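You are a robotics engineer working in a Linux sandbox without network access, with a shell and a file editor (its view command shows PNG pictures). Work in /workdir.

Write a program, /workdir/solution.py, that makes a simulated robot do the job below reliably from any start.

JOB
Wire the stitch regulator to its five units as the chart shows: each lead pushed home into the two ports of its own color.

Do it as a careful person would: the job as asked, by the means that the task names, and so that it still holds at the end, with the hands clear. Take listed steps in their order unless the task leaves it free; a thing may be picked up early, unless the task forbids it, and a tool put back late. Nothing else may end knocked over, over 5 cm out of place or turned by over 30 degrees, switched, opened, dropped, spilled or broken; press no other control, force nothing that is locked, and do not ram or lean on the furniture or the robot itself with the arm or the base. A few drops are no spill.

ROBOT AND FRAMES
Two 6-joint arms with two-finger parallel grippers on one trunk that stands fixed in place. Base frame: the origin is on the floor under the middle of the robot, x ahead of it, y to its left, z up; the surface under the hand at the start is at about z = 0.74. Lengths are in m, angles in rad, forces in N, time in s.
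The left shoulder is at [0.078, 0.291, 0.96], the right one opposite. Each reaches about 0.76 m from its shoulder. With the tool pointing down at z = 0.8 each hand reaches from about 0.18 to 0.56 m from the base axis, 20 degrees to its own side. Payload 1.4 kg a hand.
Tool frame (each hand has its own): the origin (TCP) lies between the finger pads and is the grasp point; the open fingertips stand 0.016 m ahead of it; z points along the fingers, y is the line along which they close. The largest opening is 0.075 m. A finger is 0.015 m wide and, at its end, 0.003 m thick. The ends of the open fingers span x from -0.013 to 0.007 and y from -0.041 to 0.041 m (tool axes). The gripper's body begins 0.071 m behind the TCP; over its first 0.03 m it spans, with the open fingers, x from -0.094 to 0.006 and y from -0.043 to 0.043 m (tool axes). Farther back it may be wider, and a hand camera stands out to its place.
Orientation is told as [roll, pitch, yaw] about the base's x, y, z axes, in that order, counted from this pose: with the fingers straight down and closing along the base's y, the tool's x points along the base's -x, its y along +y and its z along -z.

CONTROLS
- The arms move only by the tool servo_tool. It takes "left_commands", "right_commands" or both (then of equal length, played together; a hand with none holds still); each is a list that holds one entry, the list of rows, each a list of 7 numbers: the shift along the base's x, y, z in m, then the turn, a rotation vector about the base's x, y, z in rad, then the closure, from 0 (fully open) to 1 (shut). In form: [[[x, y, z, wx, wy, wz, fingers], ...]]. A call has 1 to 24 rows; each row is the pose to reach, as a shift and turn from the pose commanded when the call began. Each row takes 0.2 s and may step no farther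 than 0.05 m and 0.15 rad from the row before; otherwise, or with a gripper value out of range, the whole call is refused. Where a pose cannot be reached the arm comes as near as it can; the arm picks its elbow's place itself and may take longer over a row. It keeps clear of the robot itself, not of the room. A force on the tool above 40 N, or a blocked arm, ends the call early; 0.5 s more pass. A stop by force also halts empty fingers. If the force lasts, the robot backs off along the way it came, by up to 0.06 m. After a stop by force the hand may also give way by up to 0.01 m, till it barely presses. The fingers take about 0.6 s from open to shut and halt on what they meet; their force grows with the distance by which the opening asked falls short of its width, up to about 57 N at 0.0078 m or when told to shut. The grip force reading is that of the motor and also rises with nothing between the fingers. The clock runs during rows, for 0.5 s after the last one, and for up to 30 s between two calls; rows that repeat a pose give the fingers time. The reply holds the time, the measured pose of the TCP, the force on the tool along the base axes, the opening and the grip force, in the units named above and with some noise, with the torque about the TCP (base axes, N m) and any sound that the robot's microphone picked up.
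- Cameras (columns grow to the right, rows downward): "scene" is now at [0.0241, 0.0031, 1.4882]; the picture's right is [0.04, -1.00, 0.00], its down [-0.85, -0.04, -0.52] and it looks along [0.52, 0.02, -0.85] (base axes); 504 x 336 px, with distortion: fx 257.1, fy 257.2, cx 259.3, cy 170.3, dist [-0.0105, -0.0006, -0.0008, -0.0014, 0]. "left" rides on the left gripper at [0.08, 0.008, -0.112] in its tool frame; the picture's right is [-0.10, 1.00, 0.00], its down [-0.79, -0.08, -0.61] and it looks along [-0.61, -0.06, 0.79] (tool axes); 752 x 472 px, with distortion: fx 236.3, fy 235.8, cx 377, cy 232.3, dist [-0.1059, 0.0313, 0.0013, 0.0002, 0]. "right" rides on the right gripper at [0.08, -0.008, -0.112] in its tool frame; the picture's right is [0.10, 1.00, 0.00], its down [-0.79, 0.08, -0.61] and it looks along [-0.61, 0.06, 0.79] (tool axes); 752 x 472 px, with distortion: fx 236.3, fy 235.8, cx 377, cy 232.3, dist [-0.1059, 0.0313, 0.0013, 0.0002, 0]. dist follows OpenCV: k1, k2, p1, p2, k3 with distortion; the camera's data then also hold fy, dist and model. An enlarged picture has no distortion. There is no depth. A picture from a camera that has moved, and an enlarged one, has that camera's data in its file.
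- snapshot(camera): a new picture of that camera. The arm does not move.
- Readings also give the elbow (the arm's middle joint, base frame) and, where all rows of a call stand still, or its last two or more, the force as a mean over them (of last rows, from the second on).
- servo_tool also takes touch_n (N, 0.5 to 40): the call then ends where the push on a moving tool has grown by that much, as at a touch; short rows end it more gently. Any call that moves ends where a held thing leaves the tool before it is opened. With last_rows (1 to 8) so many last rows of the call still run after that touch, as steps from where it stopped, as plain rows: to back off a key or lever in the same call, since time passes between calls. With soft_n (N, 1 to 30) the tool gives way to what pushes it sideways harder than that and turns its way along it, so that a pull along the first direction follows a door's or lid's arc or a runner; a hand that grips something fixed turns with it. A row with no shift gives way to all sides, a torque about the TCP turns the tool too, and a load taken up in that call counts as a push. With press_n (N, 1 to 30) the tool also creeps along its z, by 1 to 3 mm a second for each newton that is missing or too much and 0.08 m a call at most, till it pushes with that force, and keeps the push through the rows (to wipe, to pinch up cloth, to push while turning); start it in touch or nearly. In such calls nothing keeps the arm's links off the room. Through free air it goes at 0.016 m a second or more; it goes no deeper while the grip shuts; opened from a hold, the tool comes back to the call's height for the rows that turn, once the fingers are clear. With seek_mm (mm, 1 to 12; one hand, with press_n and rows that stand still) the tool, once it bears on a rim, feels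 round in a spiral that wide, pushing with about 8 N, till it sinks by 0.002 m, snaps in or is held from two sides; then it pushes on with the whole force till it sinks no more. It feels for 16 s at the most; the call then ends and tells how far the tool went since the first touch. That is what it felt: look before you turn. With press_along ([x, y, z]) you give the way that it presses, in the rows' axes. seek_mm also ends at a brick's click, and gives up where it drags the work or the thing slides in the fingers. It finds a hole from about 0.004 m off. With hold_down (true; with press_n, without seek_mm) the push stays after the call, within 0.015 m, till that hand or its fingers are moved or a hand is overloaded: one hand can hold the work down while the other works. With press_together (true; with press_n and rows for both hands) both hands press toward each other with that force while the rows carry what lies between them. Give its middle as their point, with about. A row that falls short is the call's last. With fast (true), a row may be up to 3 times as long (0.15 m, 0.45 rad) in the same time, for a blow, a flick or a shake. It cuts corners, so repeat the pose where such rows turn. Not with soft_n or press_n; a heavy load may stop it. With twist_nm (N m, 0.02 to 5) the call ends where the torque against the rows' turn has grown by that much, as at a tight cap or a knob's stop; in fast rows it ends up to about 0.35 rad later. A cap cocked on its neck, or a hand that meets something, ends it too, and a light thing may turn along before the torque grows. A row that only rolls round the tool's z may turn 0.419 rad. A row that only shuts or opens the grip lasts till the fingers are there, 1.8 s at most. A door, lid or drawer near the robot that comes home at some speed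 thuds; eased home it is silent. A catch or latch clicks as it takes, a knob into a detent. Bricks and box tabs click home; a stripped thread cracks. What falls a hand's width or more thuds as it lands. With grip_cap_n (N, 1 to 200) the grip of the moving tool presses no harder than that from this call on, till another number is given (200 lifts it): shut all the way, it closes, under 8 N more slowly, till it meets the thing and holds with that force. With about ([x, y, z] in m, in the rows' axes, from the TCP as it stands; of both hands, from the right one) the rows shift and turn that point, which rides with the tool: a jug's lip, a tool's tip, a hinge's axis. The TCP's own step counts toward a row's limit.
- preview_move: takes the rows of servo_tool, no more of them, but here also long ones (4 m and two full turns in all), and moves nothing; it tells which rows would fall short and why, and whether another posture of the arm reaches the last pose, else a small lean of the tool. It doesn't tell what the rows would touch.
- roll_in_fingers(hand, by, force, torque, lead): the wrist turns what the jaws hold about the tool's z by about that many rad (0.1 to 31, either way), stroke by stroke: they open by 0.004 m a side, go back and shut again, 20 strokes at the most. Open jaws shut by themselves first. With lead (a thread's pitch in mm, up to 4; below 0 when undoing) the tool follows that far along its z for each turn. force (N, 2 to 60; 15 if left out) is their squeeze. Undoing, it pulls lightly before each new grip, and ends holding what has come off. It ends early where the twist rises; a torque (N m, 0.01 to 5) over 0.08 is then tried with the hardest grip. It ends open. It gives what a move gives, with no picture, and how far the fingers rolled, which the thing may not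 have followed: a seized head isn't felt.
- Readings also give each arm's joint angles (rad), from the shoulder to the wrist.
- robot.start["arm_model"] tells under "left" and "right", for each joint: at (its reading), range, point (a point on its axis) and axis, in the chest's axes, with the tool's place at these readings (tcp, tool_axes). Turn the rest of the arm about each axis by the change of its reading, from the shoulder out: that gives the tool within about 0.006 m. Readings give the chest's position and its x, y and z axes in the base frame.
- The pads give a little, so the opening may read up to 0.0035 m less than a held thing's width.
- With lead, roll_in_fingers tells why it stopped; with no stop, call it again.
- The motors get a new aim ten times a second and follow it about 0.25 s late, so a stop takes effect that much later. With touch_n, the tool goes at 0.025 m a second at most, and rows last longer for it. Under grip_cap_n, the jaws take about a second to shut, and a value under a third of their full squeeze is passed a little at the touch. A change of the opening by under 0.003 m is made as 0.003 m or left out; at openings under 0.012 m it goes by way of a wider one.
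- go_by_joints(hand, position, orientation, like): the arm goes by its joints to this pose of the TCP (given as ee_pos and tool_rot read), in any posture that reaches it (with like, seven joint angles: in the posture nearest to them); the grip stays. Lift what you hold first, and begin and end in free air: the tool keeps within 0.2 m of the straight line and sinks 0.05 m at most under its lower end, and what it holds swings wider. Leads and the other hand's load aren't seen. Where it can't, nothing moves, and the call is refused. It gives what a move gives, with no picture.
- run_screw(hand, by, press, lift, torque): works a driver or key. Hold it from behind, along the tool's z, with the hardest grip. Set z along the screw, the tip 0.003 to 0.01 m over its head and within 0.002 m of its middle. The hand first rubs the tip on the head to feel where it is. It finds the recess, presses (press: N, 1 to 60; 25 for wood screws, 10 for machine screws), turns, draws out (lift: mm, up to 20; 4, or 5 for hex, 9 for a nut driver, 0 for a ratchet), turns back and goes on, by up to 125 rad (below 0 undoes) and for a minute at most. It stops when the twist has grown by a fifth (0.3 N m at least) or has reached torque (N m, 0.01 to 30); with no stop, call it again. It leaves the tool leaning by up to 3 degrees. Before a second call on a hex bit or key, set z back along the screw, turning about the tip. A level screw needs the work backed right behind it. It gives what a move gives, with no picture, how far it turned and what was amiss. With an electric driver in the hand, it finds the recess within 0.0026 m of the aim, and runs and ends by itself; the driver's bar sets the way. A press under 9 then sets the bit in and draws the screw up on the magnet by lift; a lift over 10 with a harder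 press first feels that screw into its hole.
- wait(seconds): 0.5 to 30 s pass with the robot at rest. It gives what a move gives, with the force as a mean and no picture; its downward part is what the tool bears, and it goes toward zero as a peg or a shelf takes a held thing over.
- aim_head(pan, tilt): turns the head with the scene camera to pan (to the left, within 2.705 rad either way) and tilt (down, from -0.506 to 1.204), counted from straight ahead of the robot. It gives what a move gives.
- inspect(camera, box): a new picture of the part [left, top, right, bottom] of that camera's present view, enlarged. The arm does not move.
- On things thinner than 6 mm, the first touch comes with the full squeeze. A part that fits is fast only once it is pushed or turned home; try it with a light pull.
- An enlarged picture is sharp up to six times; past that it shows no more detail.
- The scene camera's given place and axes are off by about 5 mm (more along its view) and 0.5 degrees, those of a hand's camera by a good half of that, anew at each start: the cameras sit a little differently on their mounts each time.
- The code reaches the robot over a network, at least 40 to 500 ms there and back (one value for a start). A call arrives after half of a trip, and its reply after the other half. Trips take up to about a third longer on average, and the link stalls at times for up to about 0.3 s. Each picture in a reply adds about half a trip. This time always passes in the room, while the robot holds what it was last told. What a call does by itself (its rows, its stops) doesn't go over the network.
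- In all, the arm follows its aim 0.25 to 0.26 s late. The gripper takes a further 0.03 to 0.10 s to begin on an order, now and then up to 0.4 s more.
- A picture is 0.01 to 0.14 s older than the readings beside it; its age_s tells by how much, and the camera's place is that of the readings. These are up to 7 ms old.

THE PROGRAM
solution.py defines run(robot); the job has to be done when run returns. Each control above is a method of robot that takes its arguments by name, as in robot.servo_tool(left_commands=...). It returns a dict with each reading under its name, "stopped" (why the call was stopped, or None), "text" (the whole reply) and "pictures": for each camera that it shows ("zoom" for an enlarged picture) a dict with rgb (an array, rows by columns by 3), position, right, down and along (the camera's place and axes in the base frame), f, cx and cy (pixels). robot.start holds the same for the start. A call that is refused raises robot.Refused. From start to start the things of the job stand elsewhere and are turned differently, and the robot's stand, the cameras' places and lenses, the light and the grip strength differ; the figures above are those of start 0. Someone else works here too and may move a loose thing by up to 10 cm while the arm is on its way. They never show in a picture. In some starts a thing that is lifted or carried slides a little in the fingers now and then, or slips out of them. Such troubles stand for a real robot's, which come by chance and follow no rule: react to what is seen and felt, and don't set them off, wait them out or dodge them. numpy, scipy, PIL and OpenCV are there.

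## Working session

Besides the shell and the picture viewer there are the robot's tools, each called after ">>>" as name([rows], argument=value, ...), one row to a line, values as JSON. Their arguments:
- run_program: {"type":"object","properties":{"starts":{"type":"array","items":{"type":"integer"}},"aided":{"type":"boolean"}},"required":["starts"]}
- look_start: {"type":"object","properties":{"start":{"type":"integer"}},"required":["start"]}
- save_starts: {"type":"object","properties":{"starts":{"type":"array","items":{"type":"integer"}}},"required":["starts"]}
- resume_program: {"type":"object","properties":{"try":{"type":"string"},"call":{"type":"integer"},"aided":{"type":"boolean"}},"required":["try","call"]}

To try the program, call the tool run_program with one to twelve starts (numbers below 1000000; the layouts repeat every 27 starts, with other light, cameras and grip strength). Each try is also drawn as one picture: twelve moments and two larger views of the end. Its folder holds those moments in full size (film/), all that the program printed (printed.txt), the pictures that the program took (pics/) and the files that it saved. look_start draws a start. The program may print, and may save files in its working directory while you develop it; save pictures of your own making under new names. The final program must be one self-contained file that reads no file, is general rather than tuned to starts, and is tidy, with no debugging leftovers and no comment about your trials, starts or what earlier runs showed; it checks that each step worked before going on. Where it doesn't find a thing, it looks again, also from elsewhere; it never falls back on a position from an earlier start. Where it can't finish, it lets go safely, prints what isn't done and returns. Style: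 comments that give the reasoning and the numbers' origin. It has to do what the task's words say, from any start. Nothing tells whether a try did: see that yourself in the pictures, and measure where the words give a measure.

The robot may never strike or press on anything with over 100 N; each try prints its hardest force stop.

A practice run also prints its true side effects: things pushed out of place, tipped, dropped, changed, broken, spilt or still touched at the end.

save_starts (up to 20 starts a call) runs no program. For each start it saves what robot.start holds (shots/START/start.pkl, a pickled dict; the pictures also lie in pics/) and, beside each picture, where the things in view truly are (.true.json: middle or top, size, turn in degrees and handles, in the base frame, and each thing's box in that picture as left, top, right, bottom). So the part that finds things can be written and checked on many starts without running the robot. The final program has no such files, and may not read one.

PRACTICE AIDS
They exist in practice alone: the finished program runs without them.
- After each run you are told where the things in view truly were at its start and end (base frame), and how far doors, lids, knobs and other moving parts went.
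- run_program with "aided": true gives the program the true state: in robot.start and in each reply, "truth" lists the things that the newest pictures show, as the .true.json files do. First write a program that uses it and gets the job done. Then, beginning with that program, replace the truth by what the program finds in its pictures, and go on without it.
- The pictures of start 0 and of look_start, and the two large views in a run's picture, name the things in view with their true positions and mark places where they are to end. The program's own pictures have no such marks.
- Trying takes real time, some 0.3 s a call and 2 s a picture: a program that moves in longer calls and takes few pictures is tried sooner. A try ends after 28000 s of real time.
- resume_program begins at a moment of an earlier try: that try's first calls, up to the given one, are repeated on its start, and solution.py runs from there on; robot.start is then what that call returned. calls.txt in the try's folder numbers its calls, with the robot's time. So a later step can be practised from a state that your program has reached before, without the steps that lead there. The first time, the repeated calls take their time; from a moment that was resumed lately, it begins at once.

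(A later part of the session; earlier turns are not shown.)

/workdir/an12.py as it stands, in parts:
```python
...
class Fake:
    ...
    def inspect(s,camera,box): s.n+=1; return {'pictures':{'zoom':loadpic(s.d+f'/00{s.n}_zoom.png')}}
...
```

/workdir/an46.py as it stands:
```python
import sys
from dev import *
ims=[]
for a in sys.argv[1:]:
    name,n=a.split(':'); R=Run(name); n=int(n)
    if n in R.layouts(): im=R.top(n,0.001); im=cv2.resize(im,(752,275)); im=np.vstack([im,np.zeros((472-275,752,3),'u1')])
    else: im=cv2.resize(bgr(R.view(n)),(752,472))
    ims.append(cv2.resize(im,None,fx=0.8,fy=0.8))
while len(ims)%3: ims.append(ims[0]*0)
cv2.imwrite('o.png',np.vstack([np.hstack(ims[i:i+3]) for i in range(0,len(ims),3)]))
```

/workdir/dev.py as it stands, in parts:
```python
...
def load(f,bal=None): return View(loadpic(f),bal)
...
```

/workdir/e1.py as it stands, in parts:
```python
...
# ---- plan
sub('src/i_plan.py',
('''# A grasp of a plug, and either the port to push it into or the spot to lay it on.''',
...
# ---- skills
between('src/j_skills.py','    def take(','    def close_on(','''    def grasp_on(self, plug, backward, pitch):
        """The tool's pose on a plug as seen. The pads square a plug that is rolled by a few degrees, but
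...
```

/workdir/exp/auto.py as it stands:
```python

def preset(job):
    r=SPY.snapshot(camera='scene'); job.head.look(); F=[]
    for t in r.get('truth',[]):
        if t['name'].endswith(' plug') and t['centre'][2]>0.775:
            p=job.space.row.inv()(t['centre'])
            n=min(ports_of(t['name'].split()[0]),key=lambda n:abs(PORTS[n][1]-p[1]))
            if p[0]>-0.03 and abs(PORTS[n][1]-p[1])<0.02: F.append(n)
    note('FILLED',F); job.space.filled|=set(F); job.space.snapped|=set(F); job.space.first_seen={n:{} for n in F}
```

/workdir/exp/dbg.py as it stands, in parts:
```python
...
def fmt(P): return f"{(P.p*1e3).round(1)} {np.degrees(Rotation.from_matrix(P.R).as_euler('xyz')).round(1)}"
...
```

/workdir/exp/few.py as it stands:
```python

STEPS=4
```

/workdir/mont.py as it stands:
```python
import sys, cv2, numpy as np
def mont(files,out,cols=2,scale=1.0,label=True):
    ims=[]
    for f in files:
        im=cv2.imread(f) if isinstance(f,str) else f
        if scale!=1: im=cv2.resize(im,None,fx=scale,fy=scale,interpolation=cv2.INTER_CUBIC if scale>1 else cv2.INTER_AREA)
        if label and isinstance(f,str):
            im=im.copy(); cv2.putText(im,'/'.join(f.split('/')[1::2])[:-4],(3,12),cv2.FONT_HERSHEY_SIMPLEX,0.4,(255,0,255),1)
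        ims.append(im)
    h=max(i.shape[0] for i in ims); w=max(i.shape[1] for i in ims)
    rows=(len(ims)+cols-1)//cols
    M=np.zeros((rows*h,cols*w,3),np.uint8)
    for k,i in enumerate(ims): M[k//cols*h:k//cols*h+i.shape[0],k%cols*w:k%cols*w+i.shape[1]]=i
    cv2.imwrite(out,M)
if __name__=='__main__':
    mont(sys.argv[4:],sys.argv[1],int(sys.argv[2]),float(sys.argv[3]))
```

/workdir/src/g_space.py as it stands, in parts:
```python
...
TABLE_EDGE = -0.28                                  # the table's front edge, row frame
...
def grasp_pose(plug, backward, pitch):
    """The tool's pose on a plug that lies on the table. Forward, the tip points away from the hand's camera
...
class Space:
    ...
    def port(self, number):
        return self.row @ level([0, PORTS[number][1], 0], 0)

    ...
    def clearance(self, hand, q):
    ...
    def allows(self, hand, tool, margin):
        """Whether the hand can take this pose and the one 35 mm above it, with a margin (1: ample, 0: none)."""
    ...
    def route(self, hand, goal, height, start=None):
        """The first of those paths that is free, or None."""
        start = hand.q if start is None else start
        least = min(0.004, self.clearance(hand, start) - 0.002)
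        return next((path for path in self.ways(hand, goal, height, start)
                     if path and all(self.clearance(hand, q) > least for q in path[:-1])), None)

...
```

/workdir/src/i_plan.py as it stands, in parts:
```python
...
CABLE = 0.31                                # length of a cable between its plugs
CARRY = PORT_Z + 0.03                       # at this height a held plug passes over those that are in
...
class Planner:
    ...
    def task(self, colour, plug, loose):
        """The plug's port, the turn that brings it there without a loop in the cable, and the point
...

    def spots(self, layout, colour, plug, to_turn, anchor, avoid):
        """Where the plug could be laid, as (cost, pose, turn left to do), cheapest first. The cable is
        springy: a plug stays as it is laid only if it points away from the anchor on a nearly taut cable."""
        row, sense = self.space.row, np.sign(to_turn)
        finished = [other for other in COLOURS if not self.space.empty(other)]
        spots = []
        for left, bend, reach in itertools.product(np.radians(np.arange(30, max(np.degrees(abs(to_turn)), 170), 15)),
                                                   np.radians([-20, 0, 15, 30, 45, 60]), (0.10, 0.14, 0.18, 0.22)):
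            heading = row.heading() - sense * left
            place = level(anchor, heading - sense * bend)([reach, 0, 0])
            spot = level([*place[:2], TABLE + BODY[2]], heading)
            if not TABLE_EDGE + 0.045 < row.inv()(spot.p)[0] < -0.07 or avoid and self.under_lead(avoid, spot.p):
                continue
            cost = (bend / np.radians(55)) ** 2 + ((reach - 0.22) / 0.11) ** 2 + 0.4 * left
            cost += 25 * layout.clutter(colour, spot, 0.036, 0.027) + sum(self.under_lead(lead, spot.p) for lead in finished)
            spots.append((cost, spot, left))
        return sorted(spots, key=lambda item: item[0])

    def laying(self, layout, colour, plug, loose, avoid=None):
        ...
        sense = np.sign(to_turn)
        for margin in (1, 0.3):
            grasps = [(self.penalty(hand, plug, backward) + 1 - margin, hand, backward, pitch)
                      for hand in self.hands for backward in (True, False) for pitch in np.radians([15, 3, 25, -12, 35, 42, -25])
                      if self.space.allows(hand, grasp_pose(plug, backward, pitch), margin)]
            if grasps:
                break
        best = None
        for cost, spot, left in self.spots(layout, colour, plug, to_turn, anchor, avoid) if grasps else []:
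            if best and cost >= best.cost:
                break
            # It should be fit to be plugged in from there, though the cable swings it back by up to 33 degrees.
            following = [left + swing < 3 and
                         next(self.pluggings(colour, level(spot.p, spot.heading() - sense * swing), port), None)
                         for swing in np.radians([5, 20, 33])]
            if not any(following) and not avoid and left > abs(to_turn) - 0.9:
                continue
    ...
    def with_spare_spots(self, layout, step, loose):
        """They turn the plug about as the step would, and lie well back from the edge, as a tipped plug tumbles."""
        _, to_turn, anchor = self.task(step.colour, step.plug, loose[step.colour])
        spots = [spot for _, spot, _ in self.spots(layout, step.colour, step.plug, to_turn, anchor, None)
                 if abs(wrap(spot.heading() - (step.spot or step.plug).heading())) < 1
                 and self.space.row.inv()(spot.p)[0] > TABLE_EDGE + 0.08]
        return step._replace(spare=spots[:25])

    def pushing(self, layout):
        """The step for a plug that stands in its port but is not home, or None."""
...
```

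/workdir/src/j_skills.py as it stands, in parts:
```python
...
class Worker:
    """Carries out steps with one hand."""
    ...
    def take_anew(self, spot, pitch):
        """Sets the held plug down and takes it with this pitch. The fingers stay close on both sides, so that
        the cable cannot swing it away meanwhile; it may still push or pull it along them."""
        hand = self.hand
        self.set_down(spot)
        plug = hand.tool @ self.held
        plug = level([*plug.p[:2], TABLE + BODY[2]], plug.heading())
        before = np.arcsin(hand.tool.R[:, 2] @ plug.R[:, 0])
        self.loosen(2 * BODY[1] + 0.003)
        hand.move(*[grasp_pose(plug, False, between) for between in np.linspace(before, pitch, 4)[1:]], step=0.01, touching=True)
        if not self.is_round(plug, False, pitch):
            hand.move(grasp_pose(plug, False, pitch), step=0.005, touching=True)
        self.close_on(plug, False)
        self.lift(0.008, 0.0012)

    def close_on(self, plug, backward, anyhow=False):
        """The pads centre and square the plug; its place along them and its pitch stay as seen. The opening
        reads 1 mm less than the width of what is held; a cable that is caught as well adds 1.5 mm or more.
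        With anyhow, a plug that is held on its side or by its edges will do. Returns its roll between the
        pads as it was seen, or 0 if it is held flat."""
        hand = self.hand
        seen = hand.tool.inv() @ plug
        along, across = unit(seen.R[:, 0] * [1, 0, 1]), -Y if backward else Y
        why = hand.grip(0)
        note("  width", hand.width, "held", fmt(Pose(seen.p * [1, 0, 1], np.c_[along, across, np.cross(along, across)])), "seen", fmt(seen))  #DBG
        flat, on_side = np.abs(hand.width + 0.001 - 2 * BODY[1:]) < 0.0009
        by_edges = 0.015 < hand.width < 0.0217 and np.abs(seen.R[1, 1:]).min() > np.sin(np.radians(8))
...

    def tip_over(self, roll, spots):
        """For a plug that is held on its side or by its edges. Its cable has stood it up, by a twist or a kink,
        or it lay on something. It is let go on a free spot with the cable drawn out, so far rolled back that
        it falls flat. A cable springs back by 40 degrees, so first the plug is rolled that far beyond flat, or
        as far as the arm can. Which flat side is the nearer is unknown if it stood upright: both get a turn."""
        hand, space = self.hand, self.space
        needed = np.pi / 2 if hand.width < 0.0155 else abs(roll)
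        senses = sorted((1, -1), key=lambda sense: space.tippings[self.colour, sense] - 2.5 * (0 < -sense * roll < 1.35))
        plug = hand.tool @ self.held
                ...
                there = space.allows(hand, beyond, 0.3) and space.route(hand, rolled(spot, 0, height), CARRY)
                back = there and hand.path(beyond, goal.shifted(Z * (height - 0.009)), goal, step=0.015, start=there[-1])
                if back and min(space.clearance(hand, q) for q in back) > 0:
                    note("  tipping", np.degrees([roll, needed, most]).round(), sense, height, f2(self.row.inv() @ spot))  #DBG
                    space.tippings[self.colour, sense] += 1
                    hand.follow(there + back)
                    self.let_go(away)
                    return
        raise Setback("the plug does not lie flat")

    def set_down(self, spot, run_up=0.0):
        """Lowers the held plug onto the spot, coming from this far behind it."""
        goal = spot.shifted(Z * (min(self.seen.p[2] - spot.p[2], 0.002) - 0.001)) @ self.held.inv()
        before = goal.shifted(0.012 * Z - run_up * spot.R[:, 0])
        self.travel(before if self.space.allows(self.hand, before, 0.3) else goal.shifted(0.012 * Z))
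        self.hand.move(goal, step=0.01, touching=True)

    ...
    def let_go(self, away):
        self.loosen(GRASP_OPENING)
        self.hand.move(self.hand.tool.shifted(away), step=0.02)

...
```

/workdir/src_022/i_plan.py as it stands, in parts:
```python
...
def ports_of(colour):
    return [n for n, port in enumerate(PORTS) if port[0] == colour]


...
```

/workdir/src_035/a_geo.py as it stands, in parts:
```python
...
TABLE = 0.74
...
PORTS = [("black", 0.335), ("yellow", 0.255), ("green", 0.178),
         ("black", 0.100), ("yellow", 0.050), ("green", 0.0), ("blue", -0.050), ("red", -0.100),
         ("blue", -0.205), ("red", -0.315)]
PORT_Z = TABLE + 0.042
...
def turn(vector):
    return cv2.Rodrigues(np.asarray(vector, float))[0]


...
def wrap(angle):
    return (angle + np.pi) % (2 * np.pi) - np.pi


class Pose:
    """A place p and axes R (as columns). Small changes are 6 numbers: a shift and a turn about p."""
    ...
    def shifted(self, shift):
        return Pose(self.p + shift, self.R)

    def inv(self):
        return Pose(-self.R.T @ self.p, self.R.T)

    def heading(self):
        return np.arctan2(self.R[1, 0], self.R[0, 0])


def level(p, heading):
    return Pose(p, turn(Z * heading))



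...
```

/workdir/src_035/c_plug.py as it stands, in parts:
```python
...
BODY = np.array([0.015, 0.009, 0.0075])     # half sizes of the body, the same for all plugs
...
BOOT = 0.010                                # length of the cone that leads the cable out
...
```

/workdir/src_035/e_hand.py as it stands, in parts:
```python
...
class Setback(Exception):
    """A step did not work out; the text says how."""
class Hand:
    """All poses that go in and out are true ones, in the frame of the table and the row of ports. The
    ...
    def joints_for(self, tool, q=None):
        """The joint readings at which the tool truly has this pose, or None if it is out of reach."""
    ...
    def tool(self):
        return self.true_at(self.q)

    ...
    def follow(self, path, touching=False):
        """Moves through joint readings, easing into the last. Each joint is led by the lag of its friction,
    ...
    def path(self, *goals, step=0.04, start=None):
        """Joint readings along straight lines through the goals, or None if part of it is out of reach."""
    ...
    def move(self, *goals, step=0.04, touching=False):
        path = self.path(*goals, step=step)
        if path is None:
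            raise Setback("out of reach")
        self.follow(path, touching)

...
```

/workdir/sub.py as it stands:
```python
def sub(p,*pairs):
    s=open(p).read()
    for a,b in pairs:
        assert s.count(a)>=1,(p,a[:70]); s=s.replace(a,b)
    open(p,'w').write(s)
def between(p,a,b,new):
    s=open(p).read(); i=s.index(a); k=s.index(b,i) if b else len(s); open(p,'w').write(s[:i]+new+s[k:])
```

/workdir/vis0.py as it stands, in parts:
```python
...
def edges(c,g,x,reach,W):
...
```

```bash
cd /workdir; grep 'STEP\|width\|tipping\|SETBACK\|FILLED\| ! \|slid' runs/038_start61/notes.txt | cut -c1-200
```

```text
8 FILLED [0, 3, 1, 6, 8, 7, 9]
11 STEP 1.2 left yellow (-144,134 295) A 35 ->  4
28   width 0.014 held [-5.2  0.  16.8] [180.  -34.3 180. ] seen [-5.2  0.2 16.8] [ -89.6  -34.3 -179.2]
28   tipping [-89.  90.  55.] 1 0.05 (-80,115 285)
35 STEP 1.3 left yellow (-161,115 289) A 35 ->  4
43   width 0.014 held [-7.2  0.  17.5] [180.  -34.1 180. ] seen [-7.2  3.  17.5] [-88.7 -34.1 179.9]
43   tipping [-89.  90.  55.] 1 0.05 (-80,115 285)
50 STEP 1.1 left yellow (-98,109 300) A 35 ->  4
60   width 0.0172 held [-6.7  0.  19.4] [180. -33. 180.] seen [-6.7  1.9 19.4] [-178.3  -33.   179.4]
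66   slid? [-0.  -0.  -0.3] [-0.  0.  0.] 0.95 0.017
102 STEP 3.6 right green (-184,33 157) B 15 -> (-211,-139 270) 
119   width 0.017 held [ 2.6 -0.  14.1] [180.   15.8   0. ] seen [ 2.6 -0.3 14.1] [179.9  15.8   0.4]
```

```bash
cd /workdir; cat > an49.py <<'E'
from dev import *
class R: start=pickle.load(open('shots/0/start.pkl','rb'))
H={n:Hand(R,n,R.start['arm_model'][n]) for n in('left','right')}
for rx in (0.495,0.545):
  sp=Space(level([rx,0.05,PORT_Z],0)); h=H['left']
  for x,y,hd,back,pitch in ((-80,115,285,0,35),(-130,30,255,0,35),(-80,300,75,0,35),(-130,330,105,0,35),(-130,0,255,1,15),(-130,200,105,1,15),(-80,0,300,0,15)):
    spot=level(sp.row([x/1e3,y/1e3,TABLE+BODY[2]-PORT_Z]),np.radians(hd))
    held=grasp_pose(spot,back,np.radians(pitch)).inv()@spot
    out=[]
    for sense in (1,-1):
        goal=spot.shifted(Z*0.009)@Pose([0,0,0],turn(X*sense*0.96))@held.inv()
        s=f'{sense:+d} rel:{int(sp.allows(h,goal,0.3))}'
        for yaw in (0,30,60,90):
            sy=np.sign(wrap(np.pi*back-np.radians(hd)))
            best=0
            for a in range(55,136,10):
                if any(sp.allows(h,Pose(spot.p+Z*z,turn(Z*sy*np.radians(yaw))@spot.R@turn(X*sense*np.radians(a)))@held.inv(),0.3) for z in (0.05,0.08,0.11)): best=a
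            s+=f' {best:3d}'
        out.append(s)
    print(rx,x,y,hd,back,pitch,' | '.join(out))
E
python3 an49.py
```

```text
0.495 -80 115 285 0 35 +1 rel:0  55  65  75  55 | -1 rel:0   0  55  85  65
0.495 -130 30 255 0 35 +1 rel:0  55   0  55  75 | -1 rel:0   0   0  65  75
0.495 -80 300 75 0 35 +1 rel:0   0   0  75  75 | -1 rel:0  55  65  85  65
0.495 -130 330 105 0 35 +1 rel:0   0   0  65  75 | -1 rel:0  55   0   0  75
0.495 -130 0 255 1 15 +1 rel:0   0  65  75  85 | -1 rel:0   0   0   0   0
0.495 -130 200 105 1 15 +1 rel:0   0   0  75  85 | -1 rel:0   0  75  75  55
0.495 -80 0 300 0 15 +1 rel:1  75  65   0   0 | -1 rel:0   0  55  85  75
0.545 -80 115 285 0 35 +1 rel:1  65  75  85  55 | -1 rel:0   0  55  85  75
0.545 -130 30 255 0 35 +1 rel:1  65  65  75  75 | -1 rel:0   0   0  65  75
0.545 -80 300 75 0 35 +1 rel:0   0   0  75  75 | -1 rel:1  65  65  85  65
0.545 -130 330 105 0 35 +1 rel:0   0   0  55  75 | -1 rel:1  75  55  65  85
0.545 -130 0 255 1 15 +1 rel:1  75  65  75  85 | -1 rel:0   0   0   0   0
0.545 -130 200 105 1 15 +1 rel:0   0   0  65  85 | -1 rel:0  65  75  75  55
0.545 -80 0 300 0 15 +1 rel:1  85  65   0   0 | -1 rel:0   0  55  85  75
```

```bash
cd /workdir; cat > ed.py <<'E'
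from sub import *
p='src/j_skills.py'
between(p,'''        plug = hand.tool @ self.held
        spots = [*spots''','''        raise Setback("the plug does not lie flat")''','''        plug = hand.tool @ self.held

        def rolled(spot, angle, heights):
            """The more the hand turns back to straight ahead, the farther it can lean."""
            yaw = wrap(spot.heading() + np.pi * (self.held.R[1, 1] < 0))
            poses = (Pose(spot.p + Z * height, turn(-Z * yaw * part) @ spot.R @ turn(X * angle)) @ self.held.inv()
                     for part in (0, 0.25, 0.5, 0.75, 1) for height in heights)
            return next((pose for pose in poses if space.allows(hand, pose, 0.3)), None)

        for sense, most, spot in itertools.product(senses, np.radians([85, 72, 55]), [*spots, plug]):
            beyond = rolled(spot, sense * min(needed + np.radians(40), most), (0.05, 0.08, 0.11))
            goal = beyond and rolled(spot, sense * min(needed, np.radians(55)), (0.009, 0.017))
            there = goal and space.route(hand, spot.shifted(Z * 0.04) @ self.held.inv(), CARRY)
            back = there and hand.path(beyond, goal.shifted(Z * 0.02), goal, step=0.015, start=there[-1])
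            if back and min(space.clearance(hand, q) for q in back) > 0:
                note("  tipping", np.degrees([roll, needed, most]).round(), sense, f2(self.row.inv() @ spot), [f2(self.row.inv() @ p @ self.held) for p in (beyond, goal)])  #DBG
                space.tippings[self.colour, sense] += 1
                hand.follow(there + back)
                self.let_go(Z * 0.03 - goal.R[:, 2] * 0.015)
                return
''')
sub('src/i_plan.py',('spots[:25]','spots[:8]'))
E
python3 ed.py; ./b.sh exp/dbg.py exp/auto.py exp/few.py; cat > an50.py <<'E'
from dev import *
import time
class R: start=pickle.load(open('shots/0/start.pkl','rb'))
def note(*a): print('   ',*a)
def f2(P): return f"({P.p[0]*1e3:.0f},{P.p[1]*1e3:.0f} {np.degrees(P.heading())%360:.0f})"
for rx in (0.495,0.545):
  for side,x,y,hd,back,pitch in (('left',-80,115,285,0,35),('left',-130,30,255,0,35),('left',-130,330,105,0,35),('left',-130,0,255,1,15),('left',-130,200,105,1,15),('right',-110,-225,300,0,38),('right',-130,-80,105,0,20),('right',-130,-350,255,0,35)):
    sp=Space(level([rx,0.05,PORT_Z],0)); h=Hand(R,side,R.start['arm_model'][side]); w=Worker(h,sp); w.colour='green'
    spot=level(sp.row([x/1e3,y/1e3,TABLE+BODY[2]-PORT_Z]),np.radians(hd))
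    g=grasp_pose(spot,back,np.radians(pitch)); h.q=h.joints_for(g); w.held=g.inv()@spot; h.width=0.014
    h.follow=lambda p:None; w.let_go=lambda a:None
    print(rx,side,x,y,hd,back,pitch,sp.allows(h,g,0))
    for k in range(2):
        t=time.time()
        try: w.tip_over(1.55,[spot.shifted(d) for d in (0*X,-0.03*X,0.03*Y,-0.03*Y)])
        except Setback as e: print('    ',e,round(time.time()-t,1))
E
python3 an50.py
```

```text
0.495 left -80 115 285 0 35 TrueTraceback (most recent call last):
  File "/workdir/an50.py", line 15, in <module>
    try: w.tip_over(1.55,[spot.shifted(d) for d in (0*X,-0.03*X,0.03*Y,-0.03*Y)])
         ~~~~~~~~~~^^^^^^^^^^^^^^^^^^^^^^^^^^^^^^^^^^^^^^^^^^^^^^^^^^^^^^^^^^^^^^
  File "/workdir/src/j_skills.py", line 170, in tip_over
    note("  tipping", np.degrees([roll, needed, most]).round(), sense, f2(self.row.inv() @ spot), [f2(self.row.inv() @ p @ self.held) for p in (beyond, goal)])  #DBG
    ^^^^
NameError: name 'note' is not defined. Did you mean: 'None'?
```

```bash
cd /workdir; sed -i 's/^for rx in (0.495,0.545):/import dev; dev.note=note; dev.f2=f2\n&/' an50.py; python3 an50.py
```

```text
0.495 left -80 115 285 0 35 True
      tipping [89. 90. 85.] 1 (-80,115 285) ['(-80,115 341)', '(-80,115 322)']
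      tipping [89. 90. 85.] -1 (-110,115 285) ['(-110,115 341)', '(-110,115 341)']
0.495 left -130 30 255 0 35 True
      tipping [89. 90. 72.] 1 (-130,30 255) ['(-130,30 334)', '(-130,30 334)']
      tipping [89. 90. 85.] -1 (-130,30 255) ['(-130,30 334)', '(-130,30 334)']
0.495 left -130 330 105 0 35 True
      tipping [89. 90. 85.] 1 (-130,300 105) ['(-130,300 0)', '(-130,300 26)']
      tipping [89. 90. 55.] -1 (-160,330 105) ['(-160,330 0)', '(-160,330 0)']
0.495 left -130 0 255 1 15 True
      tipping [89. 90. 72.] 1 (-130,0 255) ['(-130,-0 199)', '(-130,0 217)']
      tipping [89. 90. 72.] 1 (-130,0 255) ['(-130,-0 199)', '(-130,0 217)']
0.495 left -130 200 105 1 15 True
      tipping [89. 90. 85.] 1 (-130,170 105) ['(-130,170 180)', '(-130,170 161)']
      tipping [89. 90. 85.] -1 (-130,230 105) ['(-130,230 161)', '(-130,230 143)']
0.495 right -110 -225 300 0 38 True
      tipping [89. 90. 72.] 1 (-110,-225 300) ['(-110,-225 360)', '(-110,-225 360)']
      tipping [89. 90. 72.] -1 (-110,-225 300) ['(-110,-225 360)', '(-110,-225 345)']
0.495 right -130 -80 105 0 20 True
      tipping [89. 90. 72.] 1 (-130,-110 105) ['(-130,-110 26)', '(-130,-110 26)']
      tipping [89. 90. 72.] -1 (-130,-80 105) ['(-130,-80 53)', '(-130,-80 53)']
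0.495 right -130 -350 255 0 35 False
     the plug does not lie flat 4.2
     the plug does not lie flat 4.0
0.545 left -80 115 285 0 35 True
      tipping [89. 90. 85.] 1 (-80,115 285) ['(-80,115 341)', '(-80,115 285)']
      tipping [89. 90. 85.] -1 (-110,115 285) ['(-110,115 341)', '(-110,115 341)']
0.545 left -130 30 255 0 35 True
      tipping [89. 90. 72.] 1 (-160,30 255) ['(-160,30 334)', '(-160,30 334)']
      tipping [89. 90. 85.] -1 (-160,30 255) ['(-160,30 334)', '(-160,30 308)']
0.545 left -130 330 105 0 35 True
      tipping [89. 90. 85.] 1 (-130,300 105) ['(-130,300 0)', '(-130,300 26)']
      tipping [89. 90. 85.] -1 (-130,300 105) ['(-130,300 0)', '(-130,300 26)']
0.545 left -130 0 255 1 15 True
      tipping [89. 90. 85.] 1 (-130,0 255) ['(-130,0 180)', '(-130,-0 255)']
      tipping [89. 90. 85.] 1 (-130,0 255) ['(-130,0 180)', '(-130,-0 255)']
0.545 left -130 200 105 1 15 True
      tipping [89. 90. 85.] 1 (-130,200 105) ['(-130,200 180)', '(-130,200 161)']
      tipping [89. 90. 85.] -1 (-130,200 105) ['(-130,200 143)', '(-130,200 124)']
0.545 right -110 -225 300 0 38 True
      tipping [89. 90. 72.] 1 (-140,-225 300) ['(-140,-225 360)', '(-140,-225 345)']
      tipping [89. 90. 85.] -1 (-110,-255 300) ['(-110,-255 360)', '(-110,-255 345)']
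0.545 right -130 -80 105 0 20 True
      tipping [89. 90. 85.] 1 (-130,-110 105) ['(-130,-110 0)', '(-130,-110 26)']
      tipping [89. 90. 72.] -1 (-130,-80 105) ['(-130,-80 105)', '(-130,-80 105)']
0.545 right -130 -350 255 0 35 False
     the plug does not lie flat 3.5
     the plug does not lie flat 3.0
```

>>> resume_program(try="035_start61", call=616, aided=true)

```text
start 61: the program ran to its end; ended at 1248 s after 84 calls; force stops 0; side effects: none; picture: runs/039_start61/film.png
truly, at the start (base frame, m): black lead middle [0.514, 0.371, 0.743]; black plug middle [0.463, 0.461, 0.747], turned 65.0 degrees; black plug middle [0.427, 0.385, 0.747], turned 65.0 degrees; yellow lead middle [0.507, 0.149, 0.743]; yellow plug middle [0.427, 0.141, 0.747], turned 95.0 degrees; yellow plug middle [0.434, 0.057, 0.747], turned 95.0 degrees; green lead middle [0.43, 0.063, 0.743]; green plug middle [0.318, 0.102, 0.747], turned 104.0 degrees; green plug middle [0.338, 0.021, 0.747], turned 104.0 degrees; blue lead middle [0.518, -0.106, 0.743]; blue plug middle [0.442, -0.072, 0.747], turned 88.0 degrees; blue plug middle [0.44, -0.156, 0.747], turned 88.0 degrees; red lead middle [0.507, -0.273, 0.743]; red plug middle [0.439, -0.235, 0.747], turned 63.0 degrees; red plug middle [0.401, -0.31, 0.747], turned 63.0 degrees
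truly, at the end (base frame, m): black lead middle [0.48, 0.266, 0.76]; black plug middle [0.53, 0.385, 0.782], turned -90.0 degrees; black plug middle [0.53, 0.15, 0.782], turned -90.0 degrees; yellow lead middle [0.44, 0.218, 0.759]; yellow plug middle [0.531, 0.305, 0.782], turned -90.0 degrees; yellow plug middle [0.363, 0.146, 0.749], turned -172.0 degrees; green lead middle [0.434, 0.07, 0.743]; green plug middle [0.319, 0.115, 0.747], turned 95.0 degrees; green plug middle [0.359, 0.083, 0.747], turned 66.0 degrees; blue lead middle [0.513, -0.088, 0.759]; blue plug middle [0.529, 0.0, 0.782], turned -90.0 degrees; blue plug middle [0.529, -0.155, 0.783], turned -90.0 degrees; red lead middle [0.492, -0.155, 0.762]; red plug middle [0.54, -0.05, 0.782], turned -90.0 degrees; red plug middle [0.54, -0.265, 0.782], turned -90.0 degrees
Not done: the green lead is not home in its unit; the yellow lead is not home in the regulator; the green lead is not home in the regulator.
calls 84 clock 1245.0
```

```bash
cd /workdir; grep 'STEP\|width\|tipping\|SETBACK\|FILLED\| ! \|slid' runs/039_start61/notes.txt | cut -c1-200; python3 an46.py $(grep LAYOUT runs/039_start61/notes.txt | awk '{print "039_start61:"$1}')
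```

```text
8 FILLED [0, 3, 1, 6, 8, 7, 9]
11 STEP 1.2 left yellow (-144,134 295) A 35 ->  4
28   width 0.014 held [-5.9  0.  16.8] [180.  -33.3 180. ] seen [-5.9  1.  16.8] [ -89.   -33.3 -179.8]
28   tipping [-89.  90.  85.] 1 (-170,99 270) ['(-170,99 338)', '(-170,99 338)']
36 STEP 1.2 left yellow (-168,114 296) A 35 ->  4
44   width 0.014 held [-3.9 -0.  17.4] [180.  -34.3 180. ] seen [-3.9 -0.8 17.4] [ -89.8  -34.3 -179.5]
44   tipping [-89.  90.  85.] -1 (-150,134 255) ['(-150,134 334)', '(-150,134 308)']
52 STEP 1.3 left yellow (-177,140 276) A 35 ->  4
60   width 0.014 held [-4.3  0.  16.3] [180. -35. 180.] seen [-4.3  1.1 16.3] [ -88.2  -35.  -179.3]
60   tipping [-88.  90.  72.] 1 (-150,134 255) ['(-150,134 334)', '(-150,134 334)']
68 STEP 2.8 left yellow (-151,140 305) A 35 ->  4
76   width 0.0142 held [-2.2  0.  15.8] [180. -36. 180.] seen [-2.2  0.5 15.8] [ -89.4  -35.9 -178.5]
76   tipping [-89.  90.  85.] -1 (-170,99 285) ['(-170,99 341)', '(-170,99 304)']
```

View /workdir/o.png

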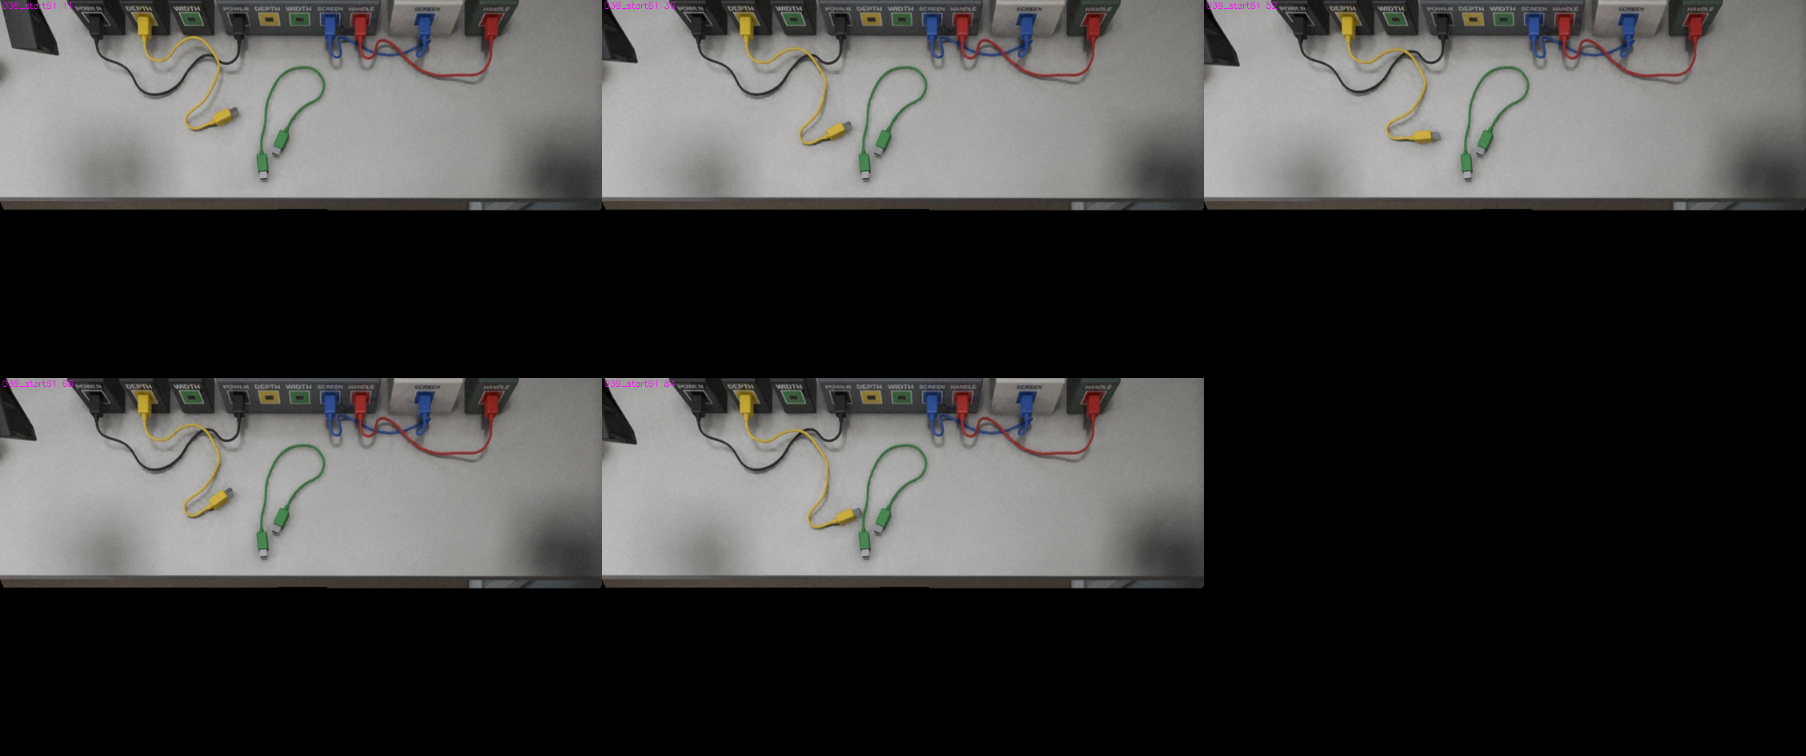

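```bash
cd /workdir; cat > ed.py <<'E'
from sub import *
p='src/j_skills.py'
sub(p,('''    def tip_over(self, roll, spots):''','''    def draw_straight(self):
        """A cable keeps its kinks. If the lead's other plug is in its port, they can be drawn out, to within
        12 mm of the full length. The pull goes aslant, so it does not draw that plug."""
        hand, row = self.hand, self.row
        for number, angle, bend in itertools.product(self.space.filled & set(ports_of(self.colour)),
                                                     np.radians([115, 105, 125]), np.radians([0, 20, 40])):
            end = self.space.port(number)([-2 * BODY[0] - BOOT, 0, 0])
            side = np.sign(row.inv()((hand.tool @ self.held).p)[1] - PORTS[number][1])
            line = level(end, row.heading() + side * angle)
            goal = line @ level([CABLE - 0.012, 0, 0], -side * bend) @ level([BOOT + BODY[0], 0, 0], 0) @ self.held.inv()
            path = self.space.allows(hand, goal, 0.3) and self.space.route(hand, goal, 0)
            if path:
                note("  straighten", np.degrees([angle, bend]), f2(row.inv() @ goal @ self.held))  #DBG
                hand.follow(path, touching=True)
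                self.hand.robot.inspect(camera='scene', box=[130, 60, 380, 230])  #DBG
                return

    def tip_over(self, roll, spots):'''),
('''        plug = hand.tool @ self.held

        def rolled(''','''        plug = hand.tool @ self.held
        hand.move(hand.tool.shifted(Z * 0.035), step=0.015)
        self.draw_straight()

        def rolled('''),
('''space.route(hand, spot.shifted(Z * 0.04) @ self.held.inv(), CARRY)''','''space.route(hand, spot.shifted(Z * 0.04) @ self.held.inv(), 0)'''))
p='src/i_plan.py'
sub(p,('def spots(self, layout, colour, plug, to_turn, anchor, avoid):','def spots(self, layout, colour, to_turn, anchor, avoid=None, farthest=0.22):'),
('(0.10, 0.14, 0.18, 0.22)):','farthest - 0.04 * np.arange(4)):'),
('((reach - 0.22) / 0.11)','((reach - farthest) / 0.11)'),
('self.spots(layout, colour, plug, to_turn, anchor, avoid)','self.spots(layout, colour, to_turn, anchor, avoid)'),
('self.spots(layout, step.colour, step.plug, to_turn, anchor, None)','self.spots(layout, step.colour, to_turn, anchor, farthest=0.27)'))
E
python3 ed.py; sed -i 's/STEPS=4/STEPS=3/' exp/few.py; ./b.sh exp/dbg.py exp/auto.py exp/few.py
```

```text
(no output)
```

>>> resume_program(try="035_start61", call=616, aided=true)

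```text
start 61: the program ran to its end; ended at 1230 s after 77 calls; force stops 0; side effects: none; picture: runs/040_start61/film.png
truly, at the start (base frame, m): black lead middle [0.514, 0.371, 0.743]; black plug middle [0.463, 0.461, 0.747], turned 65.0 degrees; black plug middle [0.427, 0.385, 0.747], turned 65.0 degrees; yellow lead middle [0.507, 0.149, 0.743]; yellow plug middle [0.427, 0.141, 0.747], turned 95.0 degrees; yellow plug middle [0.434, 0.057, 0.747], turned 95.0 degrees; green lead middle [0.43, 0.063, 0.743]; green plug middle [0.318, 0.102, 0.747], turned 104.0 degrees; green plug middle [0.338, 0.021, 0.747], turned 104.0 degrees; blue lead middle [0.518, -0.106, 0.743]; blue plug middle [0.442, -0.072, 0.747], turned 88.0 degrees; blue plug middle [0.44, -0.156, 0.747], turned 88.0 degrees; red lead middle [0.507, -0.273, 0.743]; red plug middle [0.439, -0.235, 0.747], turned 63.0 degrees; red plug middle [0.401, -0.31, 0.747], turned 63.0 degrees
truly, at the end (base frame, m): black lead middle [0.481, 0.266, 0.76]; black plug middle [0.53, 0.385, 0.782], turned -90.0 degrees; black plug middle [0.53, 0.15, 0.782], turned -90.0 degrees; yellow lead middle [0.448, 0.233, 0.757]; yellow plug middle [0.531, 0.305, 0.782], turned -90.0 degrees; yellow plug middle [0.383, 0.182, 0.749], turned 42.0 degrees; green lead middle [0.434, 0.07, 0.743]; green plug middle [0.319, 0.115, 0.747], turned 95.0 degrees; green plug middle [0.359, 0.083, 0.747], turned 66.0 degrees; blue lead middle [0.513, -0.088, 0.759]; blue plug middle [0.529, 0.0, 0.782], turned -90.0 degrees; blue plug middle [0.529, -0.155, 0.783], turned -90.0 degrees; red lead middle [0.492, -0.155, 0.762]; red plug middle [0.54, -0.05, 0.782], turned -90.0 degrees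; red plug middle [0.54, -0.265, 0.782], turned -90.0 degrees
Not done: the green lead is not home in its unit; the yellow lead is not home in the regulator; the green lead is not home in the regulator.
calls 77 clock 1226.7
```

```bash
cd /workdir; grep 'STEP\|width\|tipping\|SETBACK\|FILLED\| ! \|slid\|straighten' runs/040_start61/notes.txt | cut -c1-200; cat > an51.py <<'E'
import sys,glob,os,cv2,numpy as np,pickle
run=sys.argv[1]
log=pickle.load(open(f'runs/{run}/log.pkl','rb'))[0]
fs=sorted(glob.glob(f'runs/{run}/pics/*.png'),key=lambda f:int(os.path.basename(f).split('_')[0]))
calls=[l for l in log if l[1] in('inspect','snapshot')]
fs=fs[-len(calls):]
lay=[int(l.split()[0])-1 for l in open(f'runs/{run}/notes.txt') if ' LAYOUT' in l]
ims=[cv2.resize(cv2.imread(f),(504,336)) for f,c in zip(fs,calls) if c[2].get('box')==[130,60,380,230] or c[0] in lay]
while len(ims)%3: ims.append(ims[0]*0)
cv2.imwrite('o.png',np.vstack([np.hstack(ims[i:i+3]) for i in range(0,len(ims),3)]))
E
python3 an51.py 040_start61
```

```text
8 FILLED [0, 3, 1, 6, 8, 7, 9]
11 STEP 1.2 left yellow (-144,134 295) A 35 ->  4
28   width 0.014 held [-4.6  0.  15.6] [180. -35. 180.] seen [-4.6  1.4 15.6] [ -89.2  -35.  -179.1]
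29   straighten [115.   0.] (-177,-38 245)
31   tipping [-89.  90.  85.] 1 (-129,71 270) ['(-129,71 338)', '(-129,71 315)']
39 STEP 1.8 left yellow (-126,80 313) A 35 ->  4
47   width 0.014 held [-4.4  0.  18.6] [180.  -33.5 180. ] seen [-4.4  1.5 18.6] [-88.5 -33.5 179.6]
48   straighten [115.   0.] (-177,-38 245)
50   tipping [-89.  90.  85.] -1 (-186,149 270) ['(-186,149 338)', '(-186,149 315)']
58 STEP 1.5 left yellow (-228,157 258) A 35 ->  4
66   width 0.014 held [-4.6  0.  17.7] [180.  -34.8 180. ] seen [-4.6  1.5 17.7] [ -89.4  -34.8 -179.7]
67   straighten [115.   0.] (-177,-38 245)
69   tipping [-89.  90.  85.] 1 (-155,125 270) ['(-155,125 338)', '(-155,125 338)']
```

View /workdir/o.png

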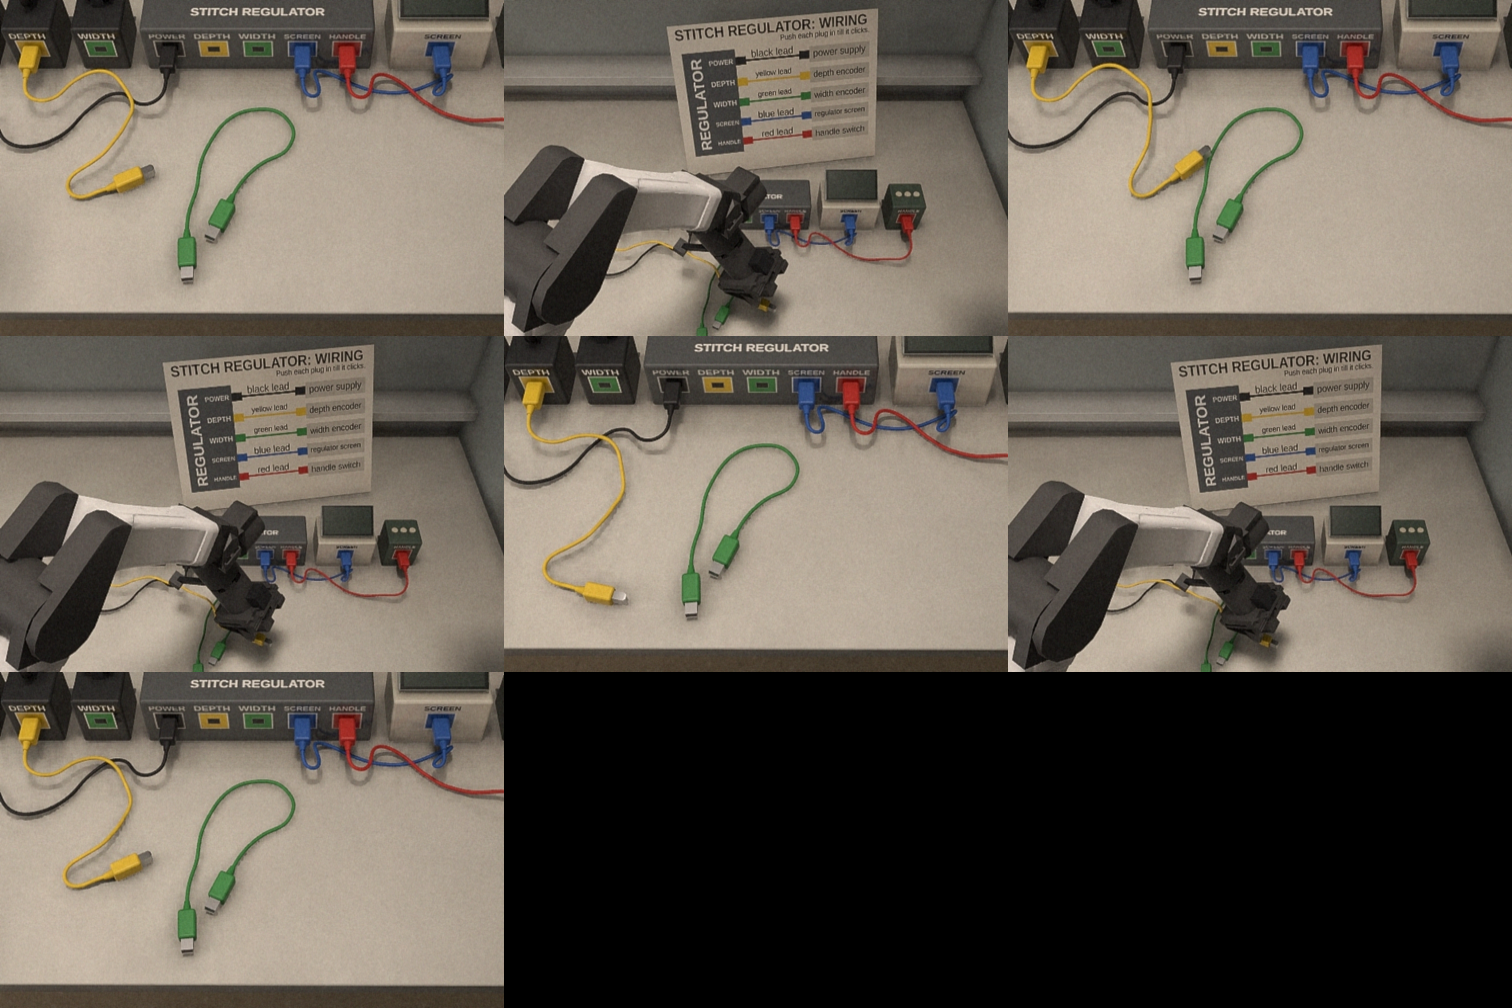

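```bash
cd /workdir; cat > ed.py <<'E'
from sub import *
p='src/j_skills.py'
between(p,'    def draw_straight(self):','    def set_down(','''    def tip_over(self, roll, spots):
        """For a plug that is held on its side or by its edges. A bend or twist in its cable has stood it up,
        or it lay on something. It is let go with the cable drawn straight, and so far rolled that it falls flat.
        A cable springs back by 40 degrees, so it is first rolled that much beyond flat, as far as the arm can.
        Which flat side is the nearer is unknown if the plug stood upright: then both get their turn."""
        hand, space = self.hand, self.space
        needed = np.pi / 2 if hand.width < 0.0155 else abs(roll)
        senses = sorted((1, -1), key=lambda sense: space.tippings[self.colour, sense] - 2.5 * (0 < -sense * roll < 1.35))

        def rolled(spot, angle, heights):
            poses = (spot.shifted(Z * height) @ Pose(np.zeros(3), turn(X * angle)) @ self.held.inv() for height in heights)
            return next((pose for pose in poses if space.allows(hand, pose, 0.1)), None)

        for spot, sense in itertools.product([*spots, hand.tool @ self.held], senses):
            goal = rolled(spot, sense * min(needed, np.radians(55)), (0.009, 0.017, 0.025))
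            there = goal and space.route(hand, spot.shifted(Z * 0.035) @ self.held.inv(), 0)
            for angle in np.arange(min(needed + np.radians(40), np.radians(85)), np.radians(45), -np.radians(15)) if there else []:
                beyond = rolled(spot, sense * angle, (0.035, 0.06, 0.09))
                back = beyond and hand.path(beyond, goal, step=0.015, start=there[-1])
                if back and min(space.clearance(hand, q) for q in back) > 0:
                    note("  tipping", np.degrees([roll, needed, angle]).round(), sense, f2(self.row.inv() @ spot), fmt(goal @ self.held))  #DBG
                    space.tippings[self.colour, sense] += 1
                    hand.follow(there + back, touching=True)
                    self.let_go(Z * 0.03 - goal.R[:, 2] * 0.015)
                    return
        raise Setback("the plug does not lie flat")

''')
p='src/i_plan.py'
between(p,'    def with_spare_spots(','    def pushing(','''    def with_spare_spots(self, layout, step, loose):
        """They draw the cable as straight as may be, turn the plug about as the step would, and lie well back
        from the table's edge, since a tipped plug tumbles."""
        _, to_turn, anchor = self.task(step.colour, step.plug, loose[step.colour])
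        spots = self.spots(layout, step.colour, to_turn, anchor, farthest=CABLE - 0.005)
        spots.sort(key=lambda item: item[0] - 30 * np.linalg.norm(item[1].p - anchor))
        return step._replace(spare=[spot for _, spot, _ in spots if self.space.row.inv()(spot.p)[0] > TABLE_EDGE + 0.08
                                    and abs(wrap(spot.heading() - (step.spot or step.plug).heading())) < 1.3])

''')
E
python3 ed.py; ./b.sh exp/dbg.py exp/auto.py exp/few.py
```

```text
(no output)
```

>>> resume_program(try="035_start61", call=616, aided=true)

```text
start 61: the program ran to its end; ended at 1215 s after 71 calls; force stops 0; side effects: none; picture: runs/041_start61/film.png
truly, at the start (base frame, m): black lead middle [0.514, 0.371, 0.743]; black plug middle [0.463, 0.461, 0.747], turned 65.0 degrees; black plug middle [0.427, 0.385, 0.747], turned 65.0 degrees; yellow lead middle [0.507, 0.149, 0.743]; yellow plug middle [0.427, 0.141, 0.747], turned 95.0 degrees; yellow plug middle [0.434, 0.057, 0.747], turned 95.0 degrees; green lead middle [0.43, 0.063, 0.743]; green plug middle [0.318, 0.102, 0.747], turned 104.0 degrees; green plug middle [0.338, 0.021, 0.747], turned 104.0 degrees; blue lead middle [0.518, -0.106, 0.743]; blue plug middle [0.442, -0.072, 0.747], turned 88.0 degrees; blue plug middle [0.44, -0.156, 0.747], turned 88.0 degrees; red lead middle [0.507, -0.273, 0.743]; red plug middle [0.439, -0.235, 0.747], turned 63.0 degrees; red plug middle [0.401, -0.31, 0.747], turned 63.0 degrees
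truly, at the end (base frame, m): black lead middle [0.478, 0.267, 0.76]; black plug middle [0.53, 0.385, 0.782], turned -90.0 degrees; black plug middle [0.53, 0.15, 0.782], turned -90.0 degrees; yellow lead middle [0.447, 0.184, 0.758]; yellow plug middle [0.531, 0.305, 0.782], turned -90.0 degrees; yellow plug middle [0.368, 0.049, 0.753], turned 177.0 degrees; green lead middle [0.429, 0.071, 0.743]; green plug middle [0.319, 0.115, 0.747], turned 95.0 degrees; green plug middle [0.346, 0.078, 0.747], turned 76.0 degrees; blue lead middle [0.513, -0.088, 0.759]; blue plug middle [0.529, 0.0, 0.782], turned -90.0 degrees; blue plug middle [0.529, -0.155, 0.783], turned -90.0 degrees; red lead middle [0.492, -0.155, 0.762]; red plug middle [0.54, -0.05, 0.782], turned -90.0 degrees; red plug middle [0.54, -0.265, 0.782], turned -90.0 degrees
Not done: the green lead is not home in its unit; the yellow lead is not home in the regulator; the green lead is not home in the regulator.
calls 71 clock 1211.9
```

```bash
cd /workdir; grep 'STEP\|width\|tipping\|SETBACK\|FILLED\| ! \|slid\|straighten' runs/041_start61/notes.txt | cut -c1-200; python3 an51.py 041_start61
```

```text
8 FILLED [0, 3, 1, 6, 8, 7, 9]
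11 STEP 1.2 left yellow (-144,134 295) A 35 ->  4
28   width 0.014 held [-5.   0.  17.4] [180. -34. 180.] seen [-5.   0.4 17.4] [ -89.3  -34.  -179.4]
28   tipping [-89.  90.  70.] -1 (-159,-40 300) [389.9   2.4 764.5] [-55.    0.  -60.1]
35 STEP 4.5 left yellow (-237,254 220) B -25 -> (-150,134 285) 
49   width 0.014 held [-3.  -0.  12.9] [180.  -27.1   0. ] seen [-3.  -2.4 12.9] [-96.1 -27.1  -0.3]
49   tipping [84. 90. 55.] 1 (-159,-40 255) [389.9   2.4 772.5] [  55.     0.  -105.1]
56 STEP 1.7 left yellow (-129,-13 292) A 35 ->  4
64   width 0.014 held [-6.4  0.  17.7] [180.  -34.3 180. ] seen [-6.4  1.4 17.7] [-115.   -34.3  179.9]
64   tipping [65. 90. 70.] -1 (-159,-40 300) [389.9   2.4 756.5] [-55.    0.  -60.1]
```

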